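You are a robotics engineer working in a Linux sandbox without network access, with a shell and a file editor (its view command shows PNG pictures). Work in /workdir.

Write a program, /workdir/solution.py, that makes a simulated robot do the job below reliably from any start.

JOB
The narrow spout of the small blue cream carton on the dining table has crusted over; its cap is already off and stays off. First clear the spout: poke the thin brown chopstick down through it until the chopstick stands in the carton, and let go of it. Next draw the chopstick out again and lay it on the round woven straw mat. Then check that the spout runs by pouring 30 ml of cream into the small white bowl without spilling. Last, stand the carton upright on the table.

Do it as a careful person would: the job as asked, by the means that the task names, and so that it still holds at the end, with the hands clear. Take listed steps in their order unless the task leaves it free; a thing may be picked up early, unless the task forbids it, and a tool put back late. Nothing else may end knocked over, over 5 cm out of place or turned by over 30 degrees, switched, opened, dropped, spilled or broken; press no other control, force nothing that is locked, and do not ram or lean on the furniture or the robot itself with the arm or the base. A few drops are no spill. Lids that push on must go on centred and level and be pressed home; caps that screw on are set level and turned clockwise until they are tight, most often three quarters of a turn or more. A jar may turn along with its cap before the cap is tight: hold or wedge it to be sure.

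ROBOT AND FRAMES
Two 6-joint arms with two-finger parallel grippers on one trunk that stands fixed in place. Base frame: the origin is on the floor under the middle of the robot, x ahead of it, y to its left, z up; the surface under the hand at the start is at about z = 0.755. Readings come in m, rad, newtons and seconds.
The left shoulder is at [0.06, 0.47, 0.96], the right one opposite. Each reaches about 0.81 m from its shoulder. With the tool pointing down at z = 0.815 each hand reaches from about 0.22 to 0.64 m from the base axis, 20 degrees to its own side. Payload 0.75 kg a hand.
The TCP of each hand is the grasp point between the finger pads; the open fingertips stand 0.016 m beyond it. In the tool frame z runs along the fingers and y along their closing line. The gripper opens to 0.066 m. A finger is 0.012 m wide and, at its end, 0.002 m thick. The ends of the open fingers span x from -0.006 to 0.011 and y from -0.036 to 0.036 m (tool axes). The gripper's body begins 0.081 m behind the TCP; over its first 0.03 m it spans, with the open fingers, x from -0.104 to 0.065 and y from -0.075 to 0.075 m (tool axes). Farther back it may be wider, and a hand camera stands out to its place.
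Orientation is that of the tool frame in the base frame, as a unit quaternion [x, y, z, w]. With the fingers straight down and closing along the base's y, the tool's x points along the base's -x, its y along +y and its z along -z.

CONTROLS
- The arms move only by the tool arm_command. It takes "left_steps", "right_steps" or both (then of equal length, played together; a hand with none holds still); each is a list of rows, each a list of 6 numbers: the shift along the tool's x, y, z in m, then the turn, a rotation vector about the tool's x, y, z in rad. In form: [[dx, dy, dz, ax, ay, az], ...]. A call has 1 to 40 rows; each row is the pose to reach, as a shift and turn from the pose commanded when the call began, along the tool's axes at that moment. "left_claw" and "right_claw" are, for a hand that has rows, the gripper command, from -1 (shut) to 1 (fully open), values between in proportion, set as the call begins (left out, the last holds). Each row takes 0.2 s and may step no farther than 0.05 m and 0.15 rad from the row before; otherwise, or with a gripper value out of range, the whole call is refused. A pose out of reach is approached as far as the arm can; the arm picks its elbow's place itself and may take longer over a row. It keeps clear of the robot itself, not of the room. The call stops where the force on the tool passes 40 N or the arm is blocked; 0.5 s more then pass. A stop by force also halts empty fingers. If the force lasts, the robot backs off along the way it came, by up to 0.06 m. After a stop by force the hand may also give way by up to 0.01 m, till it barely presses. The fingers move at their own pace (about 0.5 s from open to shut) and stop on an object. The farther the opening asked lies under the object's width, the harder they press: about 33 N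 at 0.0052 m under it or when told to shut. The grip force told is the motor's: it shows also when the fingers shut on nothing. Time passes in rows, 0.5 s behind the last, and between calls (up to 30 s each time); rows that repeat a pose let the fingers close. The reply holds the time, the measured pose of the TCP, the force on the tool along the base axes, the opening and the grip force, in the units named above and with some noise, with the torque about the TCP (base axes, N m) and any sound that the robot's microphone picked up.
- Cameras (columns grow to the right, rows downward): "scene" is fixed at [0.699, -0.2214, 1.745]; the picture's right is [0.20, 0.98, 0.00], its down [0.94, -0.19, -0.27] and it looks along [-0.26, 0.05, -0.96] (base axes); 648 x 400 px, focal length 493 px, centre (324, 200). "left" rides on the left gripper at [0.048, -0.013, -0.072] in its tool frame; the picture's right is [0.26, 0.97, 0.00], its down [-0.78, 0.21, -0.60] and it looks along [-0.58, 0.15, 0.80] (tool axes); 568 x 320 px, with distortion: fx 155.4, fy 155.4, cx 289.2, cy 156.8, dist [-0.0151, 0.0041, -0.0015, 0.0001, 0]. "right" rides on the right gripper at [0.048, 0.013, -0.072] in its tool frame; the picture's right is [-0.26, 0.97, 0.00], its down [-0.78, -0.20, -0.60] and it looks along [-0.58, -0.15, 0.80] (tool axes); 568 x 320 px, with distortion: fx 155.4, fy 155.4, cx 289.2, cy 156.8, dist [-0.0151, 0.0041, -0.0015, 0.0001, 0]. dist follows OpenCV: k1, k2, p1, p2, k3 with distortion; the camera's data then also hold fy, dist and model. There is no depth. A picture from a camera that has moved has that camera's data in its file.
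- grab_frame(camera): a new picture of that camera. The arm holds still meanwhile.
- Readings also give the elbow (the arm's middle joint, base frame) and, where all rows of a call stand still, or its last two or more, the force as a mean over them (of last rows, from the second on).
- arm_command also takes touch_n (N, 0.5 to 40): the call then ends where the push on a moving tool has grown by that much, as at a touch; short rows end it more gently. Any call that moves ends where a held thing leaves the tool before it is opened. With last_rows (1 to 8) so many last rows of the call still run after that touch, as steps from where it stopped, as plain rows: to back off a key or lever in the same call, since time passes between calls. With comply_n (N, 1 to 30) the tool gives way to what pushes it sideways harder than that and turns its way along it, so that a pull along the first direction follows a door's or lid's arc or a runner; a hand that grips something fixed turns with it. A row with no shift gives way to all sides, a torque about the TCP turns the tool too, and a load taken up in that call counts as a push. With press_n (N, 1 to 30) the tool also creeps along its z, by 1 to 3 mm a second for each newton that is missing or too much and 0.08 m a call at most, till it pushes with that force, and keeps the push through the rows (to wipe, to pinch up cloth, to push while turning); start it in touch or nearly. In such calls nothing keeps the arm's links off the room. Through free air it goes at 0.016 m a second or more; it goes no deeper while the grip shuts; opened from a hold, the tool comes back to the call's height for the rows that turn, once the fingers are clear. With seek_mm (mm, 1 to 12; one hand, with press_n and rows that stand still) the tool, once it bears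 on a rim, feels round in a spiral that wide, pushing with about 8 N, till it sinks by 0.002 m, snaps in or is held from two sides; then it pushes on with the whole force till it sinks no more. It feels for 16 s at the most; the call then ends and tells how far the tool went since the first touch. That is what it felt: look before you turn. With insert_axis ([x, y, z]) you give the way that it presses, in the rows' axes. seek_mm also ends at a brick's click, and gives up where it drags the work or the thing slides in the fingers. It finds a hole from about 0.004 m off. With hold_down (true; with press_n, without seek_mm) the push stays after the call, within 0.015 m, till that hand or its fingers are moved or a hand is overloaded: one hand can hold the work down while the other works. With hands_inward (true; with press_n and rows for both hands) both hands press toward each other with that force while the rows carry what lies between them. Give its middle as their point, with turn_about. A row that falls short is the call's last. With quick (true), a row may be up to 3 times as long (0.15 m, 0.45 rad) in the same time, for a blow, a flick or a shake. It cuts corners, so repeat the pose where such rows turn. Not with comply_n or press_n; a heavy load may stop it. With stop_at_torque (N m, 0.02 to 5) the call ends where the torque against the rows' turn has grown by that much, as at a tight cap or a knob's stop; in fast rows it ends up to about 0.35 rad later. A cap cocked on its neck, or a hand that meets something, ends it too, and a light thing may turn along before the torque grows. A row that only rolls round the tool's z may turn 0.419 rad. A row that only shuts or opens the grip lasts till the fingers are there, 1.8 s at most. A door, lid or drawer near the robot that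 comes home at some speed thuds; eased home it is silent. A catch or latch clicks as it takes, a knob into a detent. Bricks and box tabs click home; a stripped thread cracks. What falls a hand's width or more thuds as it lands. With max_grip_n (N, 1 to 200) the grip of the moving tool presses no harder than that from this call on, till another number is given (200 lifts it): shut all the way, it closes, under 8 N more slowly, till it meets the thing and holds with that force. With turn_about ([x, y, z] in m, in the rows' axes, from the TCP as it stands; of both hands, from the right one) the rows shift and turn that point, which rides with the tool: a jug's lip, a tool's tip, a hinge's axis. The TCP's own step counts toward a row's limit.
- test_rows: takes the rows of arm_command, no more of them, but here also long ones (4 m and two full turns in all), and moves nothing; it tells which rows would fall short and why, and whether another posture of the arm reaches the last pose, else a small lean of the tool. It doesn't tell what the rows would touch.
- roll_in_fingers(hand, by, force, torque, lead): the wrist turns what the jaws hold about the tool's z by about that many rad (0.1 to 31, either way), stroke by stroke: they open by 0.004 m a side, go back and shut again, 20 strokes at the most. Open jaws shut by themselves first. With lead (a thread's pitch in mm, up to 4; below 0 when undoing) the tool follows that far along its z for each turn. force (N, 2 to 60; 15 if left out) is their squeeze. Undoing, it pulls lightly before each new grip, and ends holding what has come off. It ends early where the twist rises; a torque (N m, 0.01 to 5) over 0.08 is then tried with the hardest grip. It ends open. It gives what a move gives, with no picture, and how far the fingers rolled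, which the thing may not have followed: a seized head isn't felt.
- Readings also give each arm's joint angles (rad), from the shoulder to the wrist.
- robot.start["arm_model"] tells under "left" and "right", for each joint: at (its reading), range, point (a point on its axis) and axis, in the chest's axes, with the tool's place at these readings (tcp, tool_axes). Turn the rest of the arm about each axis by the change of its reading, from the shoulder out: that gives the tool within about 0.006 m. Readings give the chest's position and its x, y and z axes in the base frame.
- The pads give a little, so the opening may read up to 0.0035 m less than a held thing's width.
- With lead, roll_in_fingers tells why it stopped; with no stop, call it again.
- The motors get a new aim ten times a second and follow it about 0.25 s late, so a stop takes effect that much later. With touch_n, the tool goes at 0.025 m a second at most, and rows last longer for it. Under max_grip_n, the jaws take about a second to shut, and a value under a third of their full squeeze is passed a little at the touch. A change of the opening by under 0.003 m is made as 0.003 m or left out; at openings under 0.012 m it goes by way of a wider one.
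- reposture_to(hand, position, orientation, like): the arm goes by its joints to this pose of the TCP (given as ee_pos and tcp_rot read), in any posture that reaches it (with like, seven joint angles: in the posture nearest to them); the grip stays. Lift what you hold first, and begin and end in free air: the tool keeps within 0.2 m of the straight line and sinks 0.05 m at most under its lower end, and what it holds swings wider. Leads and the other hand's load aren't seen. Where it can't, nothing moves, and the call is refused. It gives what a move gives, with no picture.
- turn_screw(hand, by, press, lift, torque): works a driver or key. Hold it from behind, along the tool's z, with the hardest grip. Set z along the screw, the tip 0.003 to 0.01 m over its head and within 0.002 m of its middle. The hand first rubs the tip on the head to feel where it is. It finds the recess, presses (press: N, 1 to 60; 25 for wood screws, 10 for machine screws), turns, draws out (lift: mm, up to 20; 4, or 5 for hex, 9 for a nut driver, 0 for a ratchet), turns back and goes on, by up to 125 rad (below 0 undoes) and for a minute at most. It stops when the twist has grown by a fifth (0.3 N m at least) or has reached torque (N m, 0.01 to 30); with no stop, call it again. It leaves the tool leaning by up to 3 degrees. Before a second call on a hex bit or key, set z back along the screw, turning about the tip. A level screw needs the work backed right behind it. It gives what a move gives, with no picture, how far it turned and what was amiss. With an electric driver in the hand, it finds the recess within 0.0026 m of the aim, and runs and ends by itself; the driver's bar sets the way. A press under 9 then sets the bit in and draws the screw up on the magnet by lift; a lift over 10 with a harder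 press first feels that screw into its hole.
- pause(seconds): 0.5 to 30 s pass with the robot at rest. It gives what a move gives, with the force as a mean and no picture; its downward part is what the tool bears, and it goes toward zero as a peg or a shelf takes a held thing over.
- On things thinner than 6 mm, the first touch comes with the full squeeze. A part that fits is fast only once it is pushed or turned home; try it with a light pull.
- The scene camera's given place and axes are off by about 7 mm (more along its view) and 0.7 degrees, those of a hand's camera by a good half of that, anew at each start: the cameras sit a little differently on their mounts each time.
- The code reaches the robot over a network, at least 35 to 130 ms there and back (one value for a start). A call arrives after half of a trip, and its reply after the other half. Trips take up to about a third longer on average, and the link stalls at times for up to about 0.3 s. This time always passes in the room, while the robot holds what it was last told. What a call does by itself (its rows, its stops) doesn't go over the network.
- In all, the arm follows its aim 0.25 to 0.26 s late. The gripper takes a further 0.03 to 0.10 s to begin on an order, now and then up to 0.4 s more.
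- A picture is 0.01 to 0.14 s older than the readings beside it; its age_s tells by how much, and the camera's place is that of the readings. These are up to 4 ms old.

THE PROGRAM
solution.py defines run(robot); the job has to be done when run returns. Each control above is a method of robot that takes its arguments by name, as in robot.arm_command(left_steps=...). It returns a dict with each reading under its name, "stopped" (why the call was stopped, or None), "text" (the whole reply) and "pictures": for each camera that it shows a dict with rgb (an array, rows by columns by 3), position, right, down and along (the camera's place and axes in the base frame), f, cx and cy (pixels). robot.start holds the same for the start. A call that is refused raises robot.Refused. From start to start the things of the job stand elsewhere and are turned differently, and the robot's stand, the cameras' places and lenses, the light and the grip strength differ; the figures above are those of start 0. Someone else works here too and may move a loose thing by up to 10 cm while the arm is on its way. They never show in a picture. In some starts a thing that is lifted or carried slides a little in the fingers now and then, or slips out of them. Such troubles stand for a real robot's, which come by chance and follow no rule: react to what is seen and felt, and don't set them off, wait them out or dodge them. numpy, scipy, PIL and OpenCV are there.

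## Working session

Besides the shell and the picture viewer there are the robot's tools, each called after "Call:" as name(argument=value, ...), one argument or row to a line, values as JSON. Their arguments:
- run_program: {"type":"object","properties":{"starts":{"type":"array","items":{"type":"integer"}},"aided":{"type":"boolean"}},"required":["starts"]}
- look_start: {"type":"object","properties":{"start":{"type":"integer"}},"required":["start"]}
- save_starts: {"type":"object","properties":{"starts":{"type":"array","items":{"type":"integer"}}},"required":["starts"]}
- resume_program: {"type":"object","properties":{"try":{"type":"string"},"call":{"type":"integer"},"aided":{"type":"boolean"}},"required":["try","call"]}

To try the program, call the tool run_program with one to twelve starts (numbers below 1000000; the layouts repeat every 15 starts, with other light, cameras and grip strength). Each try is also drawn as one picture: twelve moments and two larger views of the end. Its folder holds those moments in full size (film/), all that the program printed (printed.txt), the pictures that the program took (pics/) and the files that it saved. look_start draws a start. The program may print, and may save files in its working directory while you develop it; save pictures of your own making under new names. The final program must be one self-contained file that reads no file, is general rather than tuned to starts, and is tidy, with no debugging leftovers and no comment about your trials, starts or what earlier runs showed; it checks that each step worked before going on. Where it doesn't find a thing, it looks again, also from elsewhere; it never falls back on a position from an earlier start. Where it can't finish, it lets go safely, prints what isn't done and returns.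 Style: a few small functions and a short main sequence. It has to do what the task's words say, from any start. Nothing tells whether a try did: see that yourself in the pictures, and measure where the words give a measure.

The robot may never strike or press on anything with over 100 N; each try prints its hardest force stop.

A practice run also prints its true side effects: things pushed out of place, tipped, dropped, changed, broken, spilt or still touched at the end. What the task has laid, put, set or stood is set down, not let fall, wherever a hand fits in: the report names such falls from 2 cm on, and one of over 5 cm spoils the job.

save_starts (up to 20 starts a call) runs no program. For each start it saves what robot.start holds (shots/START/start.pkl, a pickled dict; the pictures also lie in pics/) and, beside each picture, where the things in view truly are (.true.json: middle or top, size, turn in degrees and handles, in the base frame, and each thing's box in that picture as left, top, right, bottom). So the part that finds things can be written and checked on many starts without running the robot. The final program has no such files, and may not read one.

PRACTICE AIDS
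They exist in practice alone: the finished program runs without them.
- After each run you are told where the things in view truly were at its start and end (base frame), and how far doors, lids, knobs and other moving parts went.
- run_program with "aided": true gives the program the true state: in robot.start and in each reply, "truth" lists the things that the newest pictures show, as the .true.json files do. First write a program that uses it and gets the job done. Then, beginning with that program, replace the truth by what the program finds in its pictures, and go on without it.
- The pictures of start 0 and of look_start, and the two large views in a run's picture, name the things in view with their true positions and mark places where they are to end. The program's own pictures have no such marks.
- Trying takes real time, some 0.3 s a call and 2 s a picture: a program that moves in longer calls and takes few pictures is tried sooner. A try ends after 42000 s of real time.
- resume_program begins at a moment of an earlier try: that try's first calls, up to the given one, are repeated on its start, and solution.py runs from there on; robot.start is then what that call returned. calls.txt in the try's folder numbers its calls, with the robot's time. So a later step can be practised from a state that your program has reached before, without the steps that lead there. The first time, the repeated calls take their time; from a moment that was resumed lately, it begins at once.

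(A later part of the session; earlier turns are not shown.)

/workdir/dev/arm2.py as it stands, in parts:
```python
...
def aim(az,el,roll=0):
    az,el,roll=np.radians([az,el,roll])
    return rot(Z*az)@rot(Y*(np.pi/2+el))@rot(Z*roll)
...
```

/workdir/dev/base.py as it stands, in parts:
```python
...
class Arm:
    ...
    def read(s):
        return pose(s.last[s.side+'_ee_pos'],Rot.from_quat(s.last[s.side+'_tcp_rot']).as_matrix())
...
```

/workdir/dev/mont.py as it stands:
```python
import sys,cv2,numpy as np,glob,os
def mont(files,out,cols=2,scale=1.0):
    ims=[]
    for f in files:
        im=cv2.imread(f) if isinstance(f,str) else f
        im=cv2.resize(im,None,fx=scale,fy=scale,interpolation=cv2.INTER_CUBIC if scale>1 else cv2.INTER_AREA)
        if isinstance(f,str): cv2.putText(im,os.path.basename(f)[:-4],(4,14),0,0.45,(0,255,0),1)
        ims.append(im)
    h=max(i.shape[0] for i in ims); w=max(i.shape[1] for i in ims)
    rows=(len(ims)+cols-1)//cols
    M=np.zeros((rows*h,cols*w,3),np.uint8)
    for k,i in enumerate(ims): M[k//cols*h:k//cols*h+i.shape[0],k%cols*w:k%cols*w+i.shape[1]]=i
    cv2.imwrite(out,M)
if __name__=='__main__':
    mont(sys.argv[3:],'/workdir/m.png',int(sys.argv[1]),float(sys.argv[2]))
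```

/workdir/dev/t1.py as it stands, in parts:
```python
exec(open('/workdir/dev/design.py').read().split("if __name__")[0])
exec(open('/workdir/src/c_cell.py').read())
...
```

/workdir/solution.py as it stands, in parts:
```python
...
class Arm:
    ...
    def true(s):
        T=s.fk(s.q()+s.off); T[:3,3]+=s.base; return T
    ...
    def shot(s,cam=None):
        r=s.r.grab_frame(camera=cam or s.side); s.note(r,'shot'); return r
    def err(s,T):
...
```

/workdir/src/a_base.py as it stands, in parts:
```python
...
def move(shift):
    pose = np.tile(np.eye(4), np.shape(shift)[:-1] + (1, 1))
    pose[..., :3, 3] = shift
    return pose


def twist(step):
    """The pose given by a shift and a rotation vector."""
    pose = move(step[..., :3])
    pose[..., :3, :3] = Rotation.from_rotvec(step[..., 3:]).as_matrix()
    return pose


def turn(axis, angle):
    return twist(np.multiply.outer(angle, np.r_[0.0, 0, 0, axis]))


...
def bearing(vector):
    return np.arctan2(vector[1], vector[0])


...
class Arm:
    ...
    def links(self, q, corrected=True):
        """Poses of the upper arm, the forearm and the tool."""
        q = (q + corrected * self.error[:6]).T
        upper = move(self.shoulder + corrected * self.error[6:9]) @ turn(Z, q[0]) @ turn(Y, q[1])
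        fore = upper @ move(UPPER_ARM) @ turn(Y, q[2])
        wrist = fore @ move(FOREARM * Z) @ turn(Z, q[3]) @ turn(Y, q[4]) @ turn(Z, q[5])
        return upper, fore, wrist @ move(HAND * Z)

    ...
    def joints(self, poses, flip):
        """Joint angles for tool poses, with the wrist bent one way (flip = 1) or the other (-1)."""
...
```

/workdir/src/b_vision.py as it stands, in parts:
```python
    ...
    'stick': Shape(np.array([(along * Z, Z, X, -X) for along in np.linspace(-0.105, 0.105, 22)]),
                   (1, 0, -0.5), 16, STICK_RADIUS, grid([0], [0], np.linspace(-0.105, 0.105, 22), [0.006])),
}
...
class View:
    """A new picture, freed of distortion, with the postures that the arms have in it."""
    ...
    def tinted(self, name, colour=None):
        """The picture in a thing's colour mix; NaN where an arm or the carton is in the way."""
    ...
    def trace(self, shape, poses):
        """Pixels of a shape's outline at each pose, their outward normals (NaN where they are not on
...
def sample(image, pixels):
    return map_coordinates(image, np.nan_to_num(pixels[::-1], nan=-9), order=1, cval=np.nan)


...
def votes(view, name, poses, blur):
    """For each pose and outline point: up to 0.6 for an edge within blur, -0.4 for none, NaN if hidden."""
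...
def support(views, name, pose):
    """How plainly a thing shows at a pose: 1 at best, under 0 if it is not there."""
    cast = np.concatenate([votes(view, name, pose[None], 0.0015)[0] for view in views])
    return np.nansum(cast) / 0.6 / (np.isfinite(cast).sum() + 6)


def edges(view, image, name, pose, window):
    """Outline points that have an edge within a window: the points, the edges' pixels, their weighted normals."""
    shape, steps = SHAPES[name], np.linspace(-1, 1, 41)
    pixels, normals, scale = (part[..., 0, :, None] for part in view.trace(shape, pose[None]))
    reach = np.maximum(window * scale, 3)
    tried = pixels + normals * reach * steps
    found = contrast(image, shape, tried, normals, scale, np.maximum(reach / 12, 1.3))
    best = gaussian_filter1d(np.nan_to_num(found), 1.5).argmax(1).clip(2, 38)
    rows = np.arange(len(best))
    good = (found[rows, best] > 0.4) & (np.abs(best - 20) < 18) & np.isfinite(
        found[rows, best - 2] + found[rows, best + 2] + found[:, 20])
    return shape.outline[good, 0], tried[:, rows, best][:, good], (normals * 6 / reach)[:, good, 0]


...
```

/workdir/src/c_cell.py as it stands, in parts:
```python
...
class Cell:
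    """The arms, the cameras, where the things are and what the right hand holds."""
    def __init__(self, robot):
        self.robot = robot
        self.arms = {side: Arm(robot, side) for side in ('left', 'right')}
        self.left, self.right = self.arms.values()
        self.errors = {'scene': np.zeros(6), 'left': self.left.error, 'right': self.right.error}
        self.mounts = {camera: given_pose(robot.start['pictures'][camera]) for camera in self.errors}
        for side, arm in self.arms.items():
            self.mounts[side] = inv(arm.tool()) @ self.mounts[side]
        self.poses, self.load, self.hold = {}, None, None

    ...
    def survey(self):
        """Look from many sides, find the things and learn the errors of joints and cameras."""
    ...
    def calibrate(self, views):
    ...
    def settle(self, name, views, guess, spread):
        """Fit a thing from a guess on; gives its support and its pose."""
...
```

```bash
cd /workdir && sed -i 's/^PARK = .*/PARK = np.array([-0.5, -0.5, 2.25, 0.9, 1.3, -1.65])/' src/c_cell.py && cat > dev/wrap.py <<'E'


# ---- dev wrapper
import pickle as _pk, traceback as _tb, time as _tm
np.set_printoptions(precision=4, suppress=True, linewidth=170)
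_run = run
class _Rec:
    def __init__(s, robot): s._r = robot; s.start = robot.start; s.Refused = robot.Refused; s.log = []; s.truth = {}
    def __getattr__(s, name):
        def call(**kw):
            try: r = getattr(s._r, name)(**kw)
            except s._r.Refused as e:
                print('REFUSED', name, e); s.log.append((name, kw, None)); raise
            s.log.append((name, kw, r))
            if r.get('stopped'): print('STOPPED', len(s.log), r['stopped'])
            for t in r.get('truth') or []: s.truth[t['name']] = t
            return r
        return call
def run(robot):
    rec = _Rec(robot)
    try: _run(rec)
    except Exception: _tb.print_exc()
    print('cpu', _tm.process_time(), 'calls', len(rec.log))
    _pk.dump((rec.start, rec.log), open('log.pkl', 'wb'))
E
cat > /tmp/main.py <<'E'
def run(robot):
    cell = Cell(robot); cell.calibrate = lambda v: 0
    cell.survey()
E
cat src/a_base.py src/b_vision.py src/c_cell.py /tmp/main.py dev/wrap.py > solution.py
```

```text
(no output)
```

Call:
run_program(
  starts=[20,21,22,23,24,25,26,27,28,29,31,17],
  aided=true,
)

```text
start 20: the program ran to its end; ended at 107 s after 90 calls; force stops 0; side effects: none; picture: runs/015_start20/film.png
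truly, at the start (base frame, m): chopstick middle [0.426, -0.356, 0.758], turned 101.0 degrees; cream carton top [0.626, -0.139, 0.759], turned -83.0 degrees; woven place mat middle [0.543, 0.159, 0.757], turned -114.0 degrees; heavy cream carton middle [0.626, -0.139, 0.821], turned -83.0 degrees; ramekin middle [0.574, -0.245, 0.776], turned 178.0 degrees; dining table top [0.55, -0.15, 0.755], turned 90.0 degrees; lid middle [0.5, -0.42, 0.76], turned 90.0 degrees
truly, at the end (base frame, m): chopstick middle [0.426, -0.356, 0.758], turned 101.0 degrees; cream carton top [0.626, -0.139, 0.759], turned -83.0 degrees; woven place mat middle [0.543, 0.159, 0.757], turned -114.0 degrees; heavy cream carton middle [0.626, -0.139, 0.821], turned -83.0 degrees; ramekin middle [0.574, -0.245, 0.776], turned 178.0 degrees; dining table top [0.55, -0.15, 0.755], turned 90.0 degrees; lid middle [0.5, -0.42, 0.76], turned 90.0 degrees
cpu 1.06241521 calls 90

start 21: the program ran to its end; ended at 111 s after 90 calls; force stops 0; side effects: none; picture: runs/015_start21/film.png
truly, at the start (base frame, m): chopstick middle [0.362, -0.304, 0.758], turned 173.0 degrees; cream carton top [0.491, -0.232, 0.759], turned 4.0 degrees; woven place mat middle [0.477, 0.023, 0.757], turned -60.0 degrees; heavy cream carton middle [0.491, -0.232, 0.821], turned 4.0 degrees; ramekin middle [0.655, -0.299, 0.776], turned -3.0 degrees; dining table top [0.55, -0.2, 0.755], turned 90.0 degrees; lid middle [0.5, -0.47, 0.76], turned 90.0 degrees
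truly, at the end (base frame, m): chopstick middle [0.362, -0.304, 0.758], turned 173.0 degrees; cream carton top [0.491, -0.232, 0.759], turned 4.0 degrees; woven place mat middle [0.477, 0.023, 0.757], turned -60.0 degrees; heavy cream carton middle [0.491, -0.232, 0.821], turned 4.0 degrees; ramekin middle [0.655, -0.299, 0.776], turned -3.0 degrees; dining table top [0.55, -0.2, 0.755], turned 90.0 degrees; lid middle [0.5, -0.47, 0.76], turned 90.0 degrees
cpu 1.013201269 calls 90

start 22: the program ran to its end; ended at 107 s after 90 calls; force stops 0; side effects: none; picture: runs/015_start22/film.png
truly, at the start (base frame, m): chopstick middle [0.445, -0.234, 0.758], turned -108.0 degrees; cream carton top [0.439, -0.134, 0.759], turned 53.0 degrees; woven place mat middle [0.574, 0.18, 0.757], turned -75.0 degrees; heavy cream carton middle [0.439, -0.134, 0.821], turned 53.0 degrees; ramekin middle [0.4, -0.351, 0.776], turned -154.0 degrees; dining table top [0.55, -0.15, 0.755], turned 90.0 degrees; lid middle [0.5, -0.42, 0.76], turned 90.0 degrees
truly, at the end (base frame, m): chopstick middle [0.445, -0.234, 0.758], turned -108.0 degrees; cream carton top [0.439, -0.134, 0.759], turned 53.0 degrees; woven place mat middle [0.574, 0.18, 0.757], turned -75.0 degrees; heavy cream carton middle [0.439, -0.134, 0.821], turned 53.0 degrees; ramekin middle [0.4, -0.351, 0.776], turned -154.0 degrees; dining table top [0.55, -0.15, 0.755], turned 90.0 degrees; lid middle [0.5, -0.42, 0.76], turned 90.0 degrees
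cpu 1.05418563 calls 90

start 23: the program ran to its end; ended at 108 s after 91 calls; force stops 0; side effects: none; picture: runs/015_start23/film.png
truly, at the start (base frame, m): chopstick middle [0.398, -0.224, 0.758], turned -5.0 degrees; cream carton top [0.454, -0.145, 0.759], turned -178.0 degrees; woven place mat middle [0.488, 0.06, 0.757], turned -133.0 degrees; heavy cream carton middle [0.454, -0.145, 0.821], turned -178.0 degrees; ramekin middle [0.643, -0.256, 0.776], turned 17.0 degrees; dining table top [0.55, -0.1, 0.755], turned 90.0 degrees; lid middle [0.5, -0.37, 0.76], turned 90.0 degrees
truly, at the end (base frame, m): chopstick middle [0.398, -0.224, 0.758], turned -5.0 degrees; cream carton top [0.454, -0.145, 0.759], turned -178.0 degrees; woven place mat middle [0.488, 0.06, 0.757], turned -133.0 degrees; heavy cream carton middle [0.454, -0.145, 0.821], turned -178.0 degrees; ramekin middle [0.643, -0.256, 0.776], turned 17.0 degrees; dining table top [0.55, -0.1, 0.755], turned 90.0 degrees; lid middle [0.5, -0.37, 0.76], turned 90.0 degrees
cpu 1.052461889 calls 91

start 24: the program ran to its end; ended at 113 s after 91 calls; force stops 0; side effects: none; picture: runs/015_start24/film.png
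truly, at the start (base frame, m): chopstick middle [0.376, -0.336, 0.758], turned 42.0 degrees; woven place mat middle [0.553, 0.105, 0.757], turned 19.0 degrees; heavy cream carton middle [0.551, -0.179, 0.821], turned 174.0 degrees; ramekin middle [0.609, -0.309, 0.776], turned 128.0 degrees; dining table top [0.55, -0.15, 0.755], turned 90.0 degrees; lid middle [0.5, -0.42, 0.76], turned 90.0 degrees
truly, at the end (base frame, m): chopstick middle [0.376, -0.336, 0.758], turned 42.0 degrees; cream carton top [0.551, -0.179, 0.759], turned 174.0 degrees; woven place mat middle [0.553, 0.105, 0.757], turned 19.0 degrees; heavy cream carton middle [0.551, -0.179, 0.821], turned 174.0 degrees; ramekin middle [0.609, -0.309, 0.776], turned 128.0 degrees; dining table top [0.55, -0.15, 0.755], turned 90.0 degrees; lid middle [0.5, -0.42, 0.76], turned 90.0 degrees
cpu 1.044173469 calls 91

start 25: the program ran to its end; ended at 107 s after 91 calls; force stops 0; side effects: none; picture: runs/015_start25/film.png
truly, at the start (base frame, m): chopstick middle [0.341, -0.356, 0.758], turned 23.0 degrees; woven place mat middle [0.554, 0.073, 0.757], turned 137.0 degrees; heavy cream carton middle [0.467, -0.223, 0.821], turned -180.0 degrees; ramekin middle [0.518, -0.368, 0.776], turned 123.0 degrees; dining table top [0.5, -0.2, 0.755], turned 90.0 degrees; lid middle [0.45, -0.47, 0.76], turned 90.0 degrees
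truly, at the end (base frame, m): chopstick middle [0.341, -0.356, 0.758], turned 23.0 degrees; cream carton top [0.467, -0.223, 0.759], turned -180.0 degrees; woven place mat middle [0.554, 0.073, 0.757], turned 137.0 degrees; heavy cream carton middle [0.467, -0.223, 0.821], turned -180.0 degrees; ramekin middle [0.518, -0.368, 0.776], turned 123.0 degrees; dining table top [0.5, -0.2, 0.755], turned 90.0 degrees; lid middle [0.45, -0.47, 0.76], turned 90.0 degrees
cpu 1.022697069 calls 91

start 26: the program ran to its end; ended at 107 s after 90 calls; force stops 0; side effects: none; picture: runs/015_start26/film.png
truly, at the start (base frame, m): chopstick middle [0.363, -0.267, 0.758], turned -27.0 degrees; cream carton top [0.53, -0.149, 0.759], turned -81.0 degrees; woven place mat middle [0.564, 0.144, 0.757], turned -29.0 degrees; heavy cream carton middle [0.53, -0.149, 0.821], turned -81.0 degrees; ramekin middle [0.648, -0.297, 0.776], turned -142.0 degrees; dining table top [0.55, -0.15, 0.755], turned 90.0 degrees; lid middle [0.5, -0.42, 0.76], turned 90.0 degrees
truly, at the end (base frame, m): chopstick middle [0.363, -0.267, 0.758], turned -27.0 degrees; cream carton top [0.53, -0.149, 0.759], turned -81.0 degrees; woven place mat middle [0.564, 0.144, 0.757], turned -29.0 degrees; heavy cream carton middle [0.53, -0.149, 0.821], turned -81.0 degrees; ramekin middle [0.648, -0.297, 0.776], turned -142.0 degrees; dining table top [0.55, -0.15, 0.755], turned 90.0 degrees; lid middle [0.5, -0.42, 0.76], turned 90.0 degrees
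cpu 1.069583459 calls 90

start 27: the program ran to its end; ended at 106 s after 90 calls; force stops 0; side effects: none; picture: runs/015_start27/film.png
truly, at the start (base frame, m): chopstick middle [0.425, -0.194, 0.758], turned 163.0 degrees; woven place mat middle [0.552, 0.176, 0.757], turned -56.0 degrees; heavy cream carton middle [0.545, -0.242, 0.821], turned 90.0 degrees; ramekin middle [0.686, -0.206, 0.776], turned -77.0 degrees; dining table top [0.6, -0.1, 0.755], turned 90.0 degrees; lid middle [0.55, -0.37, 0.76], turned 90.0 degrees
truly, at the end (base frame, m): chopstick middle [0.425, -0.194, 0.758], turned 163.0 degrees; cream carton top [0.545, -0.242, 0.759], turned 90.0 degrees; woven place mat middle [0.552, 0.176, 0.757], turned -56.0 degrees; heavy cream carton middle [0.545, -0.242, 0.821], turned 90.0 degrees; ramekin middle [0.686, -0.206, 0.776], turned -77.0 degrees; dining table top [0.6, -0.1, 0.755], turned 90.0 degrees; lid middle [0.55, -0.37, 0.76], turned 90.0 degrees
cpu 1.00412685 calls 90

start 28: the program ran to its end; ended at 111 s after 92 calls; force stops 0; side effects: none; picture: runs/015_start28/film.png
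truly, at the start (base frame, m): chopstick middle [0.462, -0.327, 0.758], turned -25.0 degrees; cream carton top [0.596, -0.093, 0.759], turned -2.0 degrees; woven place mat middle [0.583, 0.206, 0.757], turned -170.0 degrees; heavy cream carton middle [0.596, -0.093, 0.821], turned -2.0 degrees; ramekin middle [0.709, -0.209, 0.776], turned -122.0 degrees; dining table top [0.65, -0.15, 0.755], turned 90.0 degrees; lid middle [0.6, -0.42, 0.76], turned 90.0 degrees
truly, at the end (base frame, m): chopstick middle [0.462, -0.327, 0.758], turned -25.0 degrees; cream carton top [0.596, -0.093, 0.759], turned -2.0 degrees; woven place mat middle [0.583, 0.206, 0.757], turned -170.0 degrees; heavy cream carton middle [0.596, -0.093, 0.821], turned -2.0 degrees; ramekin middle [0.709, -0.209, 0.776], turned -122.0 degrees; dining table top [0.65, -0.15, 0.755], turned 90.0 degrees; lid middle [0.6, -0.42, 0.76], turned 90.0 degrees
cpu 1.04387657 calls 92

start 29: the program ran to its end; ended at 107 s after 90 calls; force stops 0; side effects: none; picture: runs/015_start29/film.png
truly, at the start (base frame, m): chopstick middle [0.48, -0.311, 0.758], turned -178.0 degrees; woven place mat middle [0.63, 0.089, 0.757], turned 63.0 degrees; heavy cream carton middle [0.548, -0.175, 0.821], turned 97.0 degrees; ramekin middle [0.647, -0.193, 0.776], turned -70.0 degrees; dining table top [0.6, -0.15, 0.755], turned 90.0 degrees; lid middle [0.55, -0.42, 0.76], turned 90.0 degrees
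truly, at the end (base frame, m): chopstick middle [0.48, -0.311, 0.758], turned -178.0 degrees; cream carton top [0.548, -0.175, 0.759], turned 97.0 degrees; woven place mat middle [0.63, 0.089, 0.757], turned 63.0 degrees; heavy cream carton middle [0.548, -0.175, 0.821], turned 97.0 degrees; ramekin middle [0.647, -0.193, 0.776], turned -70.0 degrees; dining table top [0.6, -0.15, 0.755], turned 90.0 degrees; lid middle [0.55, -0.42, 0.76], turned 90.0 degrees
cpu 1.00368041 calls 90

start 31: the program ran to its end; ended at 111 s after 91 calls; force stops 0; side effects: none; picture: runs/015_start31/film.png
truly, at the start (base frame, m): chopstick middle [0.423, -0.239, 0.758], turned -177.0 degrees; cream carton top [0.63, -0.089, 0.759], turned 40.0 degrees; woven place mat middle [0.55, 0.135, 0.757], turned 144.0 degrees; heavy cream carton middle [0.63, -0.089, 0.821], turned 40.0 degrees; ramekin middle [0.631, -0.24, 0.776], turned -36.0 degrees; dining table top [0.55, -0.15, 0.755], turned 90.0 degrees; lid middle [0.5, -0.42, 0.76], turned 90.0 degrees
truly, at the end (base frame, m): chopstick middle [0.423, -0.239, 0.758], turned -177.0 degrees; cream carton top [0.63, -0.089, 0.759], turned 40.0 degrees; woven place mat middle [0.55, 0.135, 0.757], turned 144.0 degrees; heavy cream carton middle [0.63, -0.089, 0.821], turned 40.0 degrees; ramekin middle [0.631, -0.24, 0.776], turned -36.0 degrees; dining table top [0.55, -0.15, 0.755], turned 90.0 degrees; lid middle [0.5, -0.42, 0.76], turned 90.0 degrees
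cpu 0.97012266 calls 91

start 17: the program ran to its end; ended at 113 s after 90 calls; force stops 0; side effects: none; picture: runs/015_start17/film.png
truly, at the start (base frame, m): chopstick middle [0.436, -0.341, 0.758], turned 167.0 degrees; cream carton top [0.377, -0.183, 0.759], turned -92.0 degrees; woven place mat middle [0.55, 0.165, 0.757], turned 7.0 degrees; heavy cream carton middle [0.377, -0.183, 0.821], turned -92.0 degrees; ramekin middle [0.611, -0.295, 0.776], turned -111.0 degrees; dining table top [0.55, -0.15, 0.755], turned 90.0 degrees; lid middle [0.5, -0.42, 0.76], turned 90.0 degrees
truly, at the end (base frame, m): chopstick middle [0.436, -0.341, 0.758], turned 167.0 degrees; cream carton top [0.377, -0.183, 0.759], turned -92.0 degrees; woven place mat middle [0.55, 0.165, 0.757], turned 7.0 degrees; heavy cream carton middle [0.377, -0.183, 0.821], turned -92.0 degrees; ramekin middle [0.611, -0.295, 0.776], turned -111.0 degrees; dining table top [0.55, -0.15, 0.755], turned 90.0 degrees; lid middle [0.5, -0.42, 0.76], turned 90.0 degrees
cpu 1.0477219 calls 90
```

```bash
cd /workdir
cat > dev/off.py <<'E'
import sys,json,pickle,time,glob,os
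import numpy as np
sys.path.insert(0,'/workdir/dev')
from mont import mont
for f in sorted(glob.glob('/workdir/src/*.py')): exec(compile(open(f).read(),f,'exec'))
np.set_printoptions(precision=2,suppress=True,linewidth=180)
def layout(s):
    T={t['name']:t for t in json.load(open(f'/workdir/shots/{s%15}/pics/000_scene.true.json'))['things']}
    P={}
    for n,k in (('mat','woven place mat'),('bowl','ramekin'),('carton','heavy cream carton'),('stick','chopstick'),('cap','lid')):
        if k not in T: continue
        t=T[k]; P[n]=move([*t['centre'][:2],TABLE])@turn(Z,radians(t['yaw']))
    P['stick']=P['stick']@move(.003*Z)@turn(X,pi/2)
    return P
class Feed:
    def __init__(s,start): s.start=start
    def grab_frame(s,camera): return s.r
def load(run):
    st,log=pickle.load(open(f'/workdir/runs/{run}/log.pkl','rb'))[:2]
    f=Feed(st); cell=Cell(f); views=[]
    for i,(name,kw,r) in enumerate(log):
        if r is None: continue
        if name=='grab_frame':
            f.r=r; v=View(cell,kw['camera']); v.raw=r['pictures'][kw['camera']]; v.call=i+1; v.truth=r.get('truth'); views.append(v)
        else: cell.arms[kw.get('hand') or ('left' if 'left_steps' in kw else 'right')].reading=r
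    return cell,views,log
def show(v,poses=None,S=2,mask='mat'):
    im=np.clip(v.rgb[:,:,::-1],0,255).copy()
    if mask: im[np.isnan(v.tinted(mask))]+=(0,0,50)
    im=cv2.resize(np.clip(im,0,255).astype(np.uint8),None,fx=S,fy=S,interpolation=cv2.INTER_CUBIC)
    for n,P in (poses or v.cell.poses).items():
        px,nr,sc=v.trace(SHAPES[n],P[None]); vt=votes(v,n,P[None],.0015)[0]
        for p,w in zip(px[:,0].T,vt):
            if np.isfinite(w): cv2.circle(im,tuple((((p+.5)*S-.5)*16).astype(int)),int(12*S),(0,255,0) if w>0 else (255,0,255),-1,cv2.LINE_AA,4)
    cv2.putText(im,f'{v.camera} {getattr(v,"call","")}',(4,16),0,.55,(0,255,255),1)
    return im
def compare(cell,P):
    ns=[n for n in ('mat','bowl','carton','cap','stick') if n in cell.poses and n in P]
    A=np.array([cell.poses[n][:2,3] for n in ns]); B=np.array([P[n][:2,3] for n in ns])
    a,b=A[:3]-A[:3].mean(0),B[:3]-B[:3].mean(0); ang=np.arctan2((a[:,0]*b[:,1]-a[:,1]*b[:,0]).sum(),(a*b).sum())
    R=turn(Z,ang)[:2,:2]; E=((A-A[:3].mean(0))@R.T+B[:3].mean(0)-B)*1e3
    yaw=(np.degrees(bearing(cell.poses['carton'][:,0])+ang-bearing(P['carton'][:,0]))+45)%90-45
    sy=(np.degrees(bearing(cell.poses['stick'][:,2])+ang-bearing(P['stick'][:,2]))+90)%180-90 if 'stick' in ns else 0
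    return ' '.join(f'{n} {e[0]:.1f},{e[1]:.1f}' for n,e in zip(ns,E))+f' cyaw {yaw:.1f} syaw {sy:.1f} gauge {np.degrees(ang):.1f}'
E
cat > dev/t2.py <<'E'
exec(open('/workdir/dev/off.py').read())
for s in map(int,sys.argv[1:]):
    cell,V,log=load(f'015_start{s}'); V=V[-1:]+V[:-1]
    t=time.time(); cell.calibrate(V)
    print(s,'%.0fs'%(time.time()-t),compare(cell,layout(s)),'sup',np.array([support(V,n,P) for n,P in cell.poses.items()]),'z %.4f'%cell.poses['stick'][2,3])
    print('    R',np.degrees(cell.right.error[:6]),cell.right.error[6:12]*1e3,' L',np.degrees(cell.left.error[:6]),cell.left.error[6:12]*1e3)
    pickle.dump((cell.errors,cell.poses),open(f'/tmp/cal{s}.pkl','wb'))
    mont([show(v,S=1) for v in V[:1]+V[1:4]+V[13:]],f'/tmp/s{s}.png',4,.8)
E
export OMP_NUM_THREADS=1 OPENBLAS_NUM_THREADS=1; (python3 dev/t2.py 20 21 22 23 24 25 > /tmp/o1 2>&1 & python3 dev/t2.py 26 27 28 29 31 17 > /tmp/o2 2>&1; wait); cat /tmp/o1 /tmp/o2
```

```text
20 11s mat -0.1,0.5 bowl -0.3,-0.7 carton 0.4,0.2 cap 1.5,-2.7 stick -0.5,-0.7 cyaw 0.1 syaw 0.2 gauge 0.0 sup [0.6  0.95 0.83 0.92 0.9 ] z 0.7579
    R [-0.12 -0.06  0.46  0.09  0.94  0.4 ] [ 0.22 -2.48  2.81 -2.02  0.25  1.78]  L [ 0.32 -0.02  0.55 -0.99  0.13  1.49] [-0.47 -0.36  3.07 -2.53 -2.    8.29]
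21 9s mat 0.2,0.3 bowl 0.1,0.3 carton -0.3,-0.6 cap 2.1,-0.4 stick 288.8,235.6 cyaw 1.2 syaw 3.9 gauge -0.3 sup [0.74 0.95 0.71 0.94 0.7 ] z 0.7562
    R [ 1.28 -0.2  -0.38 -2.34 -1.42  0.34] [ 0.9  -0.41 -3.47  0.7   2.65  2.33]  L [ 1.14 -0.12  0.26 -2.45 -0.81 -1.14] [ 0.63  3.43  2.23  1.3  -0.56 -2.41]
22 10s mat 0.5,0.7 bowl 0.1,-0.9 carton -0.6,0.2 cap 1.3,-2.4 stick 203.9,183.4 cyaw 0.1 syaw -74.1 gauge -0.2 sup [0.77 0.96 0.97 0.94 0.74] z 0.7565
    R [ 0.15  0.1  -0.25 -0.06 -0.3   0.  ] [ 0.24 -0.67  0.47 -0.56 -2.75 -3.15]  L [-0.34 -0.28  0.38  0.87 -1.07 -0.99] [-1.13  2.38 -0.16 -0.25  2.27 -5.79]
23 10s mat 0.3,-0.1 bowl 0.1,0.3 carton -0.4,-0.2 cap 1.0,-1.8 stick -1.0,5.6 cyaw 0.2 syaw -0.9 gauge -0.5 sup [0.76 0.95 0.72 0.95 0.8 ] z 0.7568
    R [-0.82 -0.43  0.06  3.82 -0.09  0.13] [-0.17 -3.53 -0.65 -5.71 -2.48 15.86]  L [ 0.22  0.24  0.24 -0.09  1.13 -1.53] [ 2.58  2.27  3.07  1.51  0.06 -4.46]
24 10s mat 0.0,0.1 bowl 0.2,-0.3 carton -0.2,0.2 cap 1.6,-3.3 stick -2.8,1.3 cyaw 1.4 syaw -0.1 gauge -0.5 sup [0.6  0.88 0.75 0.93 0.77] z 0.7563
    R [-0.14 -0.35 -0.15  1.92 -2.17  0.47] [ 0.28  0.21 -2.57  3.45  0.42 -2.56]  L [-0.06 -0.01 -0.31  1.59  0.05 -5.93] [-0.39  1.16 -2.28 -1.45  0.28 -4.89]
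25 10s mat 0.3,0.7 bowl 0.2,-0.4 carton -0.5,-0.3 cap -0.1,-1.1 stick -1.8,3.2 cyaw 0.5 syaw -0.5 gauge -0.5 sup [0.62 0.67 0.89 0.88 0.67] z 0.7581
    R [ 0.73  0.34 -0.48 -0.49  0.6  -0.31] [ 0.4  -3.71  1.03  2.18  2.96  3.27]  L [ 1.18  0.28 -0.31 -2.52  2.51  0.93] [ 0.11  3.39  4.01  2.23 -0.53  9.53]
26 10s mat -0.2,0.4 bowl -0.1,-0.5 carton 0.3,0.2 cap 0.5,-1.7 stick 1.3,4.0 cyaw -0.2 syaw 0.1 gauge -0.3 sup [0.8  0.96 0.83 0.95 0.83] z 0.7577
    R [ 0.43  0.1   0.13 -0.09 -0.16 -4.73] [3.61 3.43 2.43 0.47 2.82 3.36]  L [-0.72  0.18 -0.23  3.94  0.83  0.06] [-1.23  1.46 -2.01 -0.85  1.16 -3.65]
27 10s mat -0.2,1.4 bowl -0.3,-0.7 carton 0.5,-0.8 cap 0.3,-1.7 stick -0.0,3.6 cyaw 0.3 syaw -0.4 gauge 0.4 sup [0.63 0.94 0.61 0.94 0.95] z 0.7569
    R [ 0.55  0.69 -0.35 -3.46  0.39  2.78] [-1.52 -0.25  4.15  1.91 -1.5   5.09]  L [ 0.66 -0.2  -0.15 -3.28 -1.21  0.54] [-1.44  0.93 -0.26  0.61 -2.17 -1.29]
28 10s mat -0.2,0.7 bowl 0.3,-0.8 carton -0.1,0.0 cap 0.8,-2.0 stick 0.8,2.8 cyaw 0.2 syaw 0.3 gauge 0.6 sup [0.72 0.93 0.67 0.94 0.92] z 0.7577
    R [-0.72  0.    0.21  0.26  0.14 -2.01] [ 0.37 -0.44  2.56 -1.43  2.31  1.21]  L [-0.72 -0.21 -0.53  1.05 -1.25  0.4 ] [-0.4  -0.4  -4.1   0.89 -3.92  0.89]
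29 10s mat -0.0,0.6 bowl 0.2,-0.7 carton -0.2,0.1 cap 0.5,-1.6 stick -1.6,1.4 cyaw -0.6 syaw 0.1 gauge 0.3 sup [0.64 0.79 0.78 0.94 0.89] z 0.7571
    R [-0.51 -0.03  0.15  0.9  -1.13  1.31] [-0.18 -1.27  1.59  3.19  4.   -4.02]  L [-1.14 -0.08 -0.7   3.01 -0.07  0.48] [ 1.67 -0.82 -6.45 -0.48 -2.89 -0.71]
31 10s mat 0.1,0.1 bowl 0.1,-0.4 carton -0.2,0.4 cap 0.6,-1.5 stick -1.5,2.7 cyaw 0.5 syaw -0.7 gauge 0.1 sup [0.6  0.9  0.73 0.96 0.89] z 0.7543
    R [-0.1  -0.46  0.09 -0.01 -1.27  1.6 ] [-0.21 -0.51 -2.27  0.27  1.15  1.29]  L [ 0.05  0.08 -0.28 -0.55 -1.87  5.86] [-1.58  1.14  0.46  0.85  1.51  1.77]
17 11s mat -0.1,0.7 bowl 0.4,-0.9 carton -0.3,0.2 cap 1.7,-2.4 stick 213.2,270.8 cyaw 0.8 syaw 11.3 gauge 0.8 sup [0.72 0.91 0.79 0.96 0.61] z 0.7548
    R [-0.27  0.34 -0.12 -2.58  2.38  1.23] [ 0.82  1.51  2.25 -1.76 -3.21  5.51]  L [ 0.27 -0.   -0.15 -2.89 -1.34 -0.61] [-0.28  0.37  1.83  4.59 -1.12 -5.09]
```

```bash
cd /workdir && cp /tmp/s21.png m.png
```

```text
(no output)
```

View /workdir/m.png

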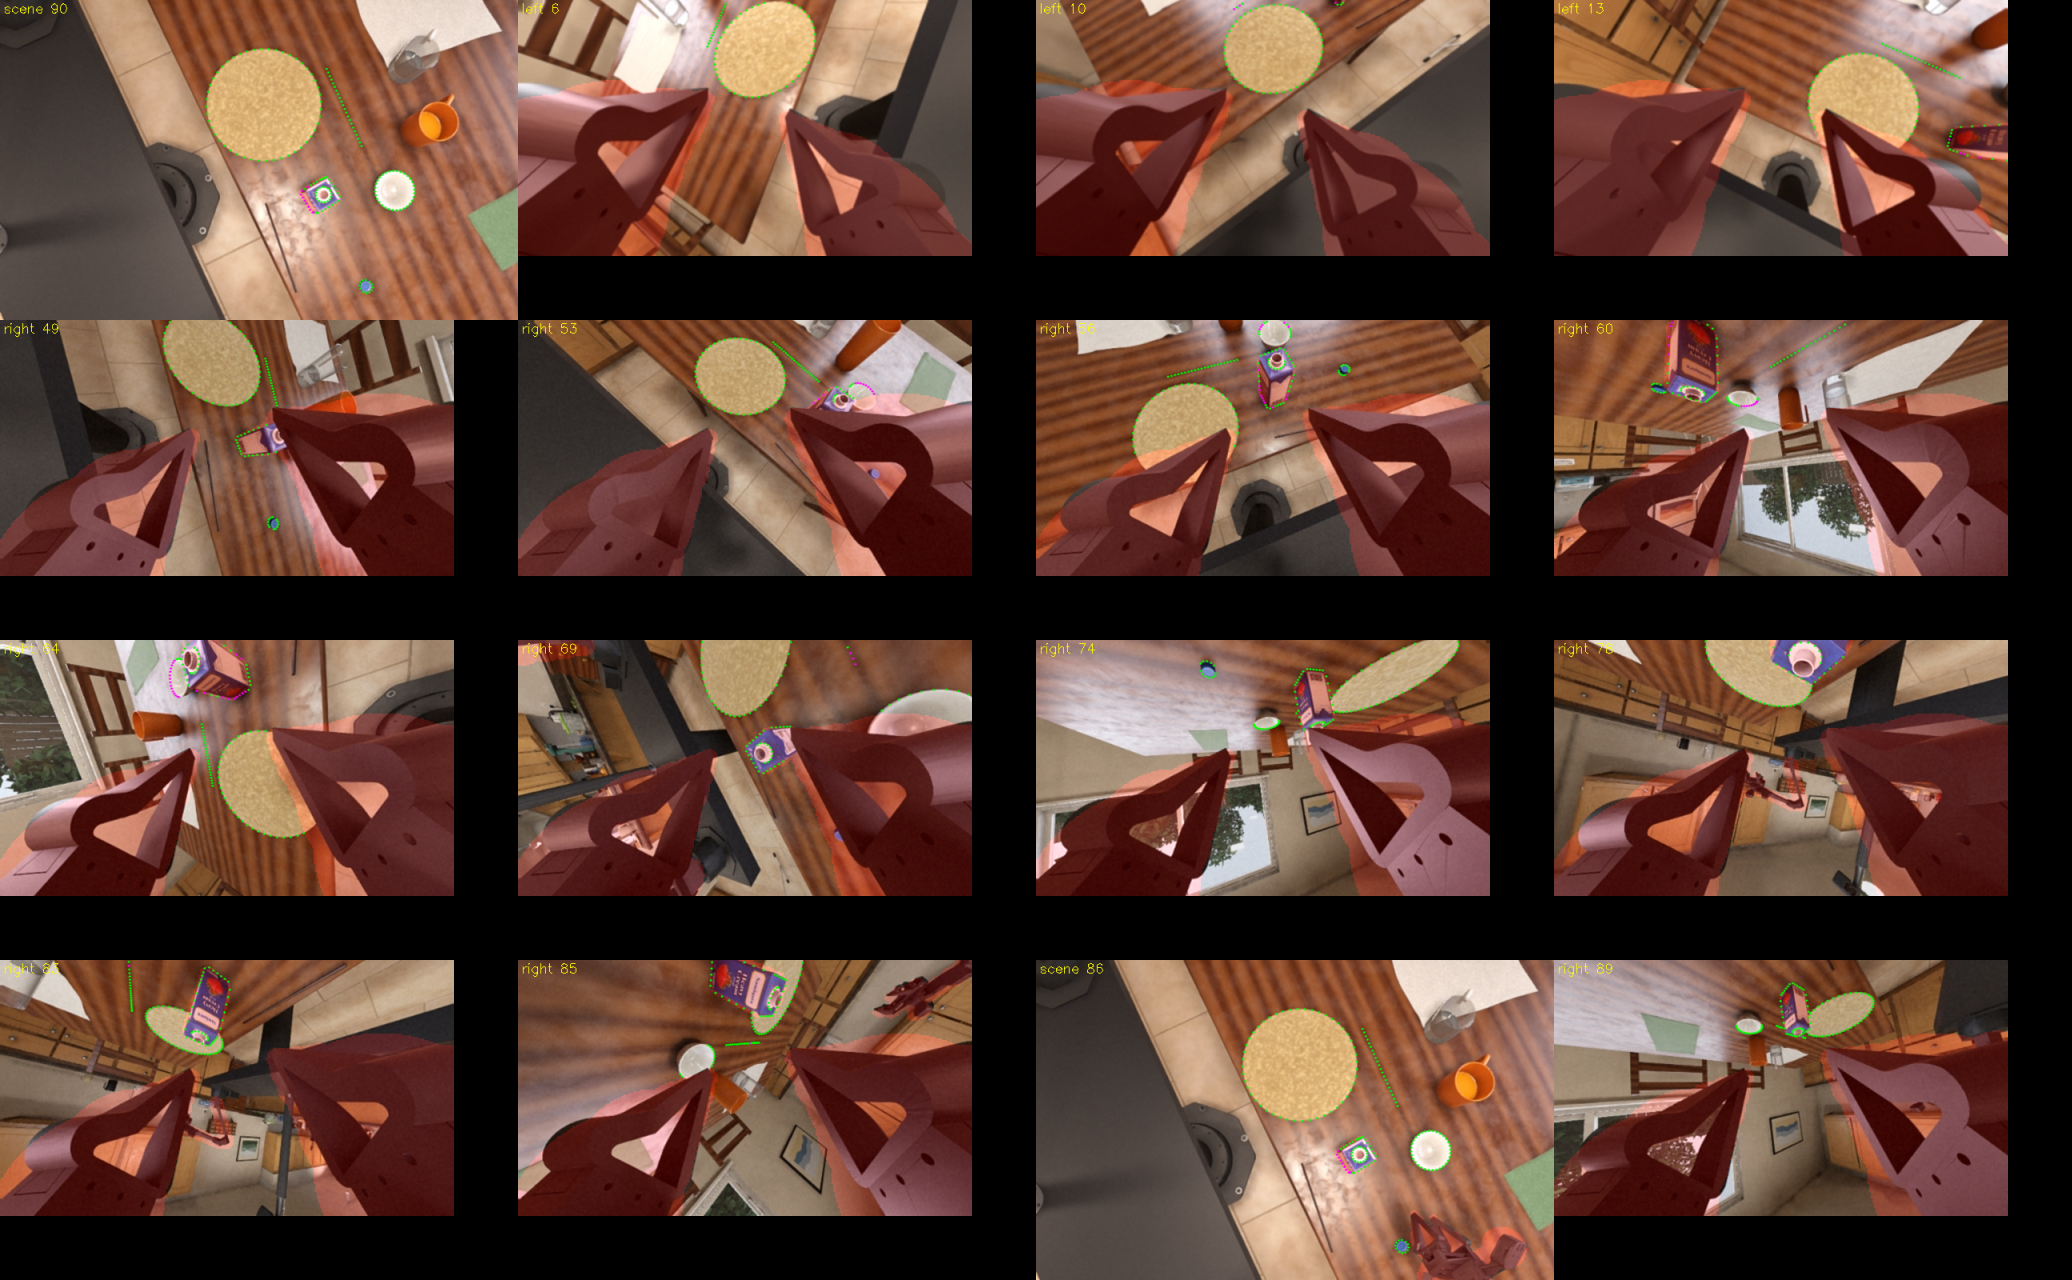

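```bash
cd /workdir && cat > dev/t3.py <<'E'
exec(open('/workdir/dev/off.py').read())
rows={'true':[],'false':[]}
for s in (20,21,22,23,24,25,26,27,28,29,31,17):
    cell,V,log=load(f'015_start{s}'); E,P=pickle.load(open(f'/tmp/cal{s}.pkl','rb'))
    for k in E: cell.errors[k][:]=E[k]
    cell.poses=dict(P); L=layout(s)
    A=np.array([P[n][:2,3] for n in('mat','bowl','carton')]); B=np.array([L[n][:2,3] for n in('mat','bowl','carton')])
    a,b=A-A.mean(0),B-B.mean(0); ang=np.arctan2((a[:,0]*b[:,1]-a[:,1]*b[:,0]).sum(),(a*b).sum())
    G=move([*A.mean(0),0])@turn(Z,-ang)@move([*-B.mean(0),0])
    true=G@L['stick']; true=cell.settle('stick',V,true,ROD)[1]
    pickle.dump(true,open(f'/tmp/stick{s}.pkl','wb'))
    cands={'true':true}
    if norm(P['stick'][:3,3]-true[:3,3])>.05: cands['false']=P['stick']
    for k,T in cands.items():
        for v in V:
            px,nr,sc=v.trace(SHAPES['stick'],T[None]); im=v.tinted('stick'); ok=np.isfinite(sample(im,px))[0]
            if ok.sum()<8: continue
            o=.003*sc+np.maximum(.0015*sc,1.8)
            c=np.array([[np.nanmedian(sample(v.rgb[...,ch],px+nr*o*j)[0][ok]) for ch in range(3)] for j in(-1,0,1)])
            rows[k].append([s,v.camera=='scene',np.nanmedian(sc)*.006,*c[1],*(c[0]+c[2])/2])
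for k,R in rows.items():
    R=np.array(R); print(k,len(R))
    for lo,hi in((0,1.6),(1.6,2.2),(2.2,3),(3,4.5),(4.5,30)):
      for scene in (0,1):
        m=(R[:,2]>=lo)&(R[:,2]<hi)&(R[:,1]==scene)
        if m.sum(): 
            c,b=R[m,3:6],R[m,6:9]
            print(' w',lo,hi,scene,m.sum(),'centre',np.median(c,0).round(),'side',np.median(b,0).round(),'logR',np.percentile(np.log(b[:,0]/c[:,0]),[10,50,90]),'logG',np.percentile(np.log(b[:,1]/c[:,1]),[10,50,90]),'R-.5B',np.percentile((b-c)@[1,0,-.5],[10,50,90]).round(),'R',np.percentile((b-c)[:,0],[10,50,90]).round())
E
python3 dev/t3.py
```

```text
true 184
 w 0 1.6 0 37 centre [115.  65.  42.] side [138.  84.  56.] logR [0.09 0.21 0.31] logG [0.06 0.25 0.41] R-.5B [13. 21. 27.] R [12. 26. 39.]
 w 1.6 2.2 0 13 centre [96. 51. 35.] side [130.  78.  53.] logR [0.2  0.31 0.51] logG [0.19 0.38 0.67] R-.5B [21. 29. 40.] R [23. 41. 57.]
 w 1.6 2.2 1 3 centre [106.  74.  58.] side [190. 154. 133.] logR [0.58 0.58 0.58] logG [0.73 0.74 0.74] R-.5B [46. 46. 47.] R [83. 83. 84.]
 w 2.2 3 0 57 centre [86. 52. 41.] side [124.  78.  58.] logR [0.23 0.39 0.57] logG [0.21 0.45 0.7 ] R-.5B [20. 30. 44.] R [24. 40. 62.]
 w 2.2 3 1 21 centre [90. 54. 44.] side [129.  83.  59.] logR [0.25 0.41 0.85] logG [0.21 0.39 1.06] R-.5B [22. 38. 59.] R [ 25.  43. 106.]
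 w 3 4.5 0 36 centre [75. 44. 31.] side [118.  69.  48.] logR [0.25 0.43 0.66] logG [0.21 0.49 0.87] R-.5B [18. 30. 42.] R [22. 40. 57.]
 w 3 4.5 1 10 centre [102.  59.  46.] side [165. 108.  83.] logR [0.48 0.69 0.69] logG [0.59 0.82 0.83] R-.5B [37. 44. 63.] R [ 60.  62. 110.]
 w 4.5 30 0 7 centre [85. 54. 48.] side [108.  64.  44.] logR [0.12 0.26 0.38] logG [-0.04  0.17  0.52] R-.5B [15. 21. 28.] R [12. 23. 34.]
false 64
 w 0 1.6 0 6 centre [124.  78.  62.] side [143.  96.  74.] logR [0.07 0.13 0.19] logG [0.1  0.2  0.32] R-.5B [ 7. 11. 15.] R [11. 17. 22.]
 w 1.6 2.2 0 19 centre [122.  69.  45.] side [145.  87.  56.] logR [0.05 0.17 0.21] logG [0.05 0.23 0.31] R-.5B [ 8. 14. 17.] R [ 9. 19. 24.]
 w 2.2 3 0 22 centre [118.  74.  59.] side [140.  91.  71.] logR [0.07 0.15 0.19] logG [0.05 0.2  0.24] R-.5B [ 8. 14. 17.] R [10. 19. 23.]
 w 2.2 3 1 3 centre [98. 55. 40.] side [126.  76.  54.] logR [0.25 0.25 0.26] logG [0.33 0.33 0.34] R-.5B [21. 21. 21.] R [28. 28. 29.]
 w 3 4.5 0 8 centre [130.  99. 100.] side [147. 110. 107.] logR [0.08 0.12 0.15] logG [0.06 0.11 0.21] R-.5B [10. 13. 15.] R [12. 16. 20.]
 w 3 4.5 1 6 centre [129.  72.  52.] side [151.  88.  61.] logR [0.15 0.16 0.18] logG [0.19 0.21 0.22] R-.5B [16. 18. 20.] R [20. 23. 25.]
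```

```bash
cd /workdir && python3 - <<'E'
import re
p='src/b_vision.py'; s=open(p).read()
s=s.replace("(1, 0, -0.5), 16, STICK_RADIUS","(1, 0, -0.5), 42, STICK_RADIUS").replace("(found[rows, best] > 0.4)","(found[rows, best] > 0.25)")
open(p,'w').write(s)
E
cat > dev/t4.py <<'E'
exec(open('/workdir/dev/off.py').read())
def probe(cell):
    out=[]
    R,L=cell.right,cell.left
    qs=[np.array([.5,.3,2.0,.0,.85,.3]),np.array([.5,-.4,2.3,.1,-.5,0]),np.array([.6,.4,1.7,-2.,.5,-.8])]
    k=cell.poses['carton'][:3,3]; k0=layout(s)['carton'][:3,3]
    out.append(R.links(qs[0])[2][2,3])
    T=move(k0+.35*Z)@aim(.6,0); e=R.error.copy(); R.error[:]=0; q=R.joints(T[None],-1)[0]; R.error[:]=e
    out.extend((R.links(q)[2]@[.195,0,0,1])[:3]-k)
    T=move(k0+[-.1,.2,.25])@aim(-1.1,.5); e=L.error.copy(); L.error[:]=0; q=L.joints(T[None],-1)[0]; L.error[:]=e
    eye=L.links(q)[2]@cell.mounts['left']@twist(L.error[-6:])
    out.extend((inv(eye)@np.r_[k+.13*Z,1])[:3])
    return np.array(out)*1e3
for s in map(int,sys.argv[1:]):
    res=[]
    for drop in ([],[4,5,6,7,8,9],[4,5,6,7,8,9,15,17,20]):
        cell,V,log=load(f'015_start{s}'); V=V[-1:]+[v for i,v in enumerate(V[:-1]) if i not in drop]
        cell.calibrate(V); res.append(probe(cell))
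        if not drop: print(s,compare(cell,layout(s)),'sup %.2f'%support(V,'stick',cell.poses['stick']),cell.right.error[9:12]*1e3)
        else: print('     ',res[-1]-res[0],'stick %.1f'%(1e3*norm(cell.poses['stick'][:3,3]-layout(s)['stick'][:3,3])))
E
export OMP_NUM_THREADS=1 OPENBLAS_NUM_THREADS=1; (python3 dev/t4.py 20 21 22 23 24 25 > /tmp/o1 2>&1 & python3 dev/t4.py 26 27 28 29 31 17 > /tmp/o2 2>&1; wait); cat /tmp/o1 /tmp/o2; cp /tmp/s23.png m.png
```

```text
20 mat -0.1,0.4 bowl -0.3,-0.6 carton 0.4,0.2 cap 1.5,-2.7 stick -0.5,-0.6 cyaw 0.3 syaw 0.2 gauge 0.0 sup 0.42 [-2.03  0.21  1.79]
      [-0.02 -0.03  0.06 -0.07 -3.68 -1.72 -1.22] stick 6.3
      [ 0.11 -0.03 -0.31 -0.07 -3.46 -1.63 -1.35] stick 6.4
21 mat 0.2,0.2 bowl 0.1,0.3 carton -0.3,-0.5 cap 2.0,-0.4 stick 0.8,1.6 cyaw 1.2 syaw 0.1 gauge -0.3 sup 0.56 [0.74 2.68 2.33]
      [ 0.06 -0.15 -0.23  0.08 29.67 15.73 15.76] stick 9.3
      [ 0.05  0.07 -0.39 -0.05 29.59 16.07 15.53] stick 9.6
22 mat 0.5,0.7 bowl 0.1,-0.9 carton -0.7,0.2 cap 1.3,-2.4 stick -1.7,0.1 cyaw -0.1 syaw -0.2 gauge -0.2 sup 0.55 [-0.55 -2.76 -3.14]
      [-0.01  0.03 -0.   -0.02 -0.1  -0.24  0.91] stick 1.7
      [ 0.41 -0.17 -0.3   0.56  0.01 -0.21  0.74] stick 1.5
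23 mat 0.4,-0.2 bowl 0.2,0.3 carton -0.5,-0.2 cap 0.9,-1.3 stick -1.2,3.6 cyaw 0.1 syaw -0.8 gauge -0.5 sup 0.21 [-5.74 -2.46 15.9 ]
      [-0.06  0.18 -0.25 -0.1  -1.33 -1.08  1.07] stick 6.1
      [-0.31  0.43  0.02 -0.52 -1.39 -1.07  0.98] stick 3.9
24 mat 0.0,0.1 bowl 0.2,-0.2 carton -0.2,0.1 cap 1.4,-3.2 stick -1.3,-0.4 cyaw 1.2 syaw -0.1 gauge -0.5 sup 0.27 [ 3.46  0.36 -2.69]
      [-0.03  0.05 -0.01  0.01 -1.07 -1.65 -0.39] stick 8.0
      [ 0.05  0.11 -0.27 -0.07 -0.91 -1.53 -0.64] stick 7.8
25 mat 0.3,0.9 bowl 0.2,-0.5 carton -0.4,-0.4 cap -0.2,-1.4 stick -1.9,3.2 cyaw 0.4 syaw -0.4 gauge -0.5 sup 0.09 [2.25 3.22 3.03]
      [ 0.03  0.05 -0.04  0.1  -0.28 -4.66  1.75] stick 4.5
      [ 0.05 -0.19 -0.33  0.2  -0.47 -4.63  1.08] stick 4.9
26 mat -0.2,0.4 bowl -0.1,-0.5 carton 0.3,0.1 cap 0.5,-1.6 stick 0.4,2.4 cyaw -0.2 syaw 0.1 gauge -0.3 sup 0.38 [0.49 2.79 3.32]
      [-0.05 -0.06  0.08 -0.07  1.1  -1.42  2.79] stick 6.8
      [-0.02 -0.12 -0.45 -0.07  1.26 -1.62  2.61] stick 8.9
27 mat -0.1,1.4 bowl -0.4,-0.6 carton 0.5,-0.8 cap 0.4,-1.6 stick -0.0,3.4 cyaw 0.1 syaw -0.4 gauge 0.4 sup 0.59 [ 1.97 -1.54  5.19]
      [ 0.05 -0.07  0.09  0.05  1.87  1.79  1.6 ] stick 3.8
      [ 0.31 -0.17 -0.3   0.18  2.05  1.72  1.  ] stick 3.9
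28 mat -0.2,0.8 bowl 0.4,-0.8 carton -0.1,0.0 cap 0.7,-2.1 stick 0.8,2.8 cyaw 0.2 syaw 0.3 gauge 0.6 sup 0.62 [-1.44  2.28  1.19]
      [ 0.02 -0.03  0.13 -0.   -0.41 -0.95 -0.85] stick 1.8
      [ 0.46  0.02 -0.19  0.45 -0.24 -1.04 -0.71] stick 1.9
29 mat -0.1,0.5 bowl 0.3,-0.7 carton -0.2,0.1 cap 0.7,-1.8 stick -1.4,1.7 cyaw -0.6 syaw 0.1 gauge 0.3 sup 0.33 [ 3.17  4.01 -4.05]
      [-0.02 -0.08  0.12  0.03 -1.47 -0.79  2.15] stick 2.4
      [ 0.67 -0.2  -0.28  0.57 -1.4  -0.78  1.75] stick 3.0
31 mat 0.0,0.1 bowl 0.1,-0.5 carton -0.1,0.4 cap 0.7,-1.4 stick -1.3,1.2 cyaw 0.7 syaw -0.4 gauge 0.1 sup 0.26 [0.37 1.24 1.34]
      [ 0.03  0.   -0.19  0.07  1.76  1.01 -0.47] stick 7.3
      [-0.27  0.97  0.2  -0.04  1.61  0.86 -0.36] stick 3.7
17 mat -0.1,0.7 bowl 0.4,-0.9 carton -0.3,0.2 cap 1.6,-2.4 stick 0.1,1.8 cyaw 0.6 syaw -0.1 gauge 0.8 sup 0.38 [-1.77 -3.17  5.5 ]
      [ 0.02 -0.06  0.08  0.02  3.18  0.1   0.45] stick 12.4
      [0.21 0.05 0.13 0.02 3.   0.08 0.22] stick 12.6
```

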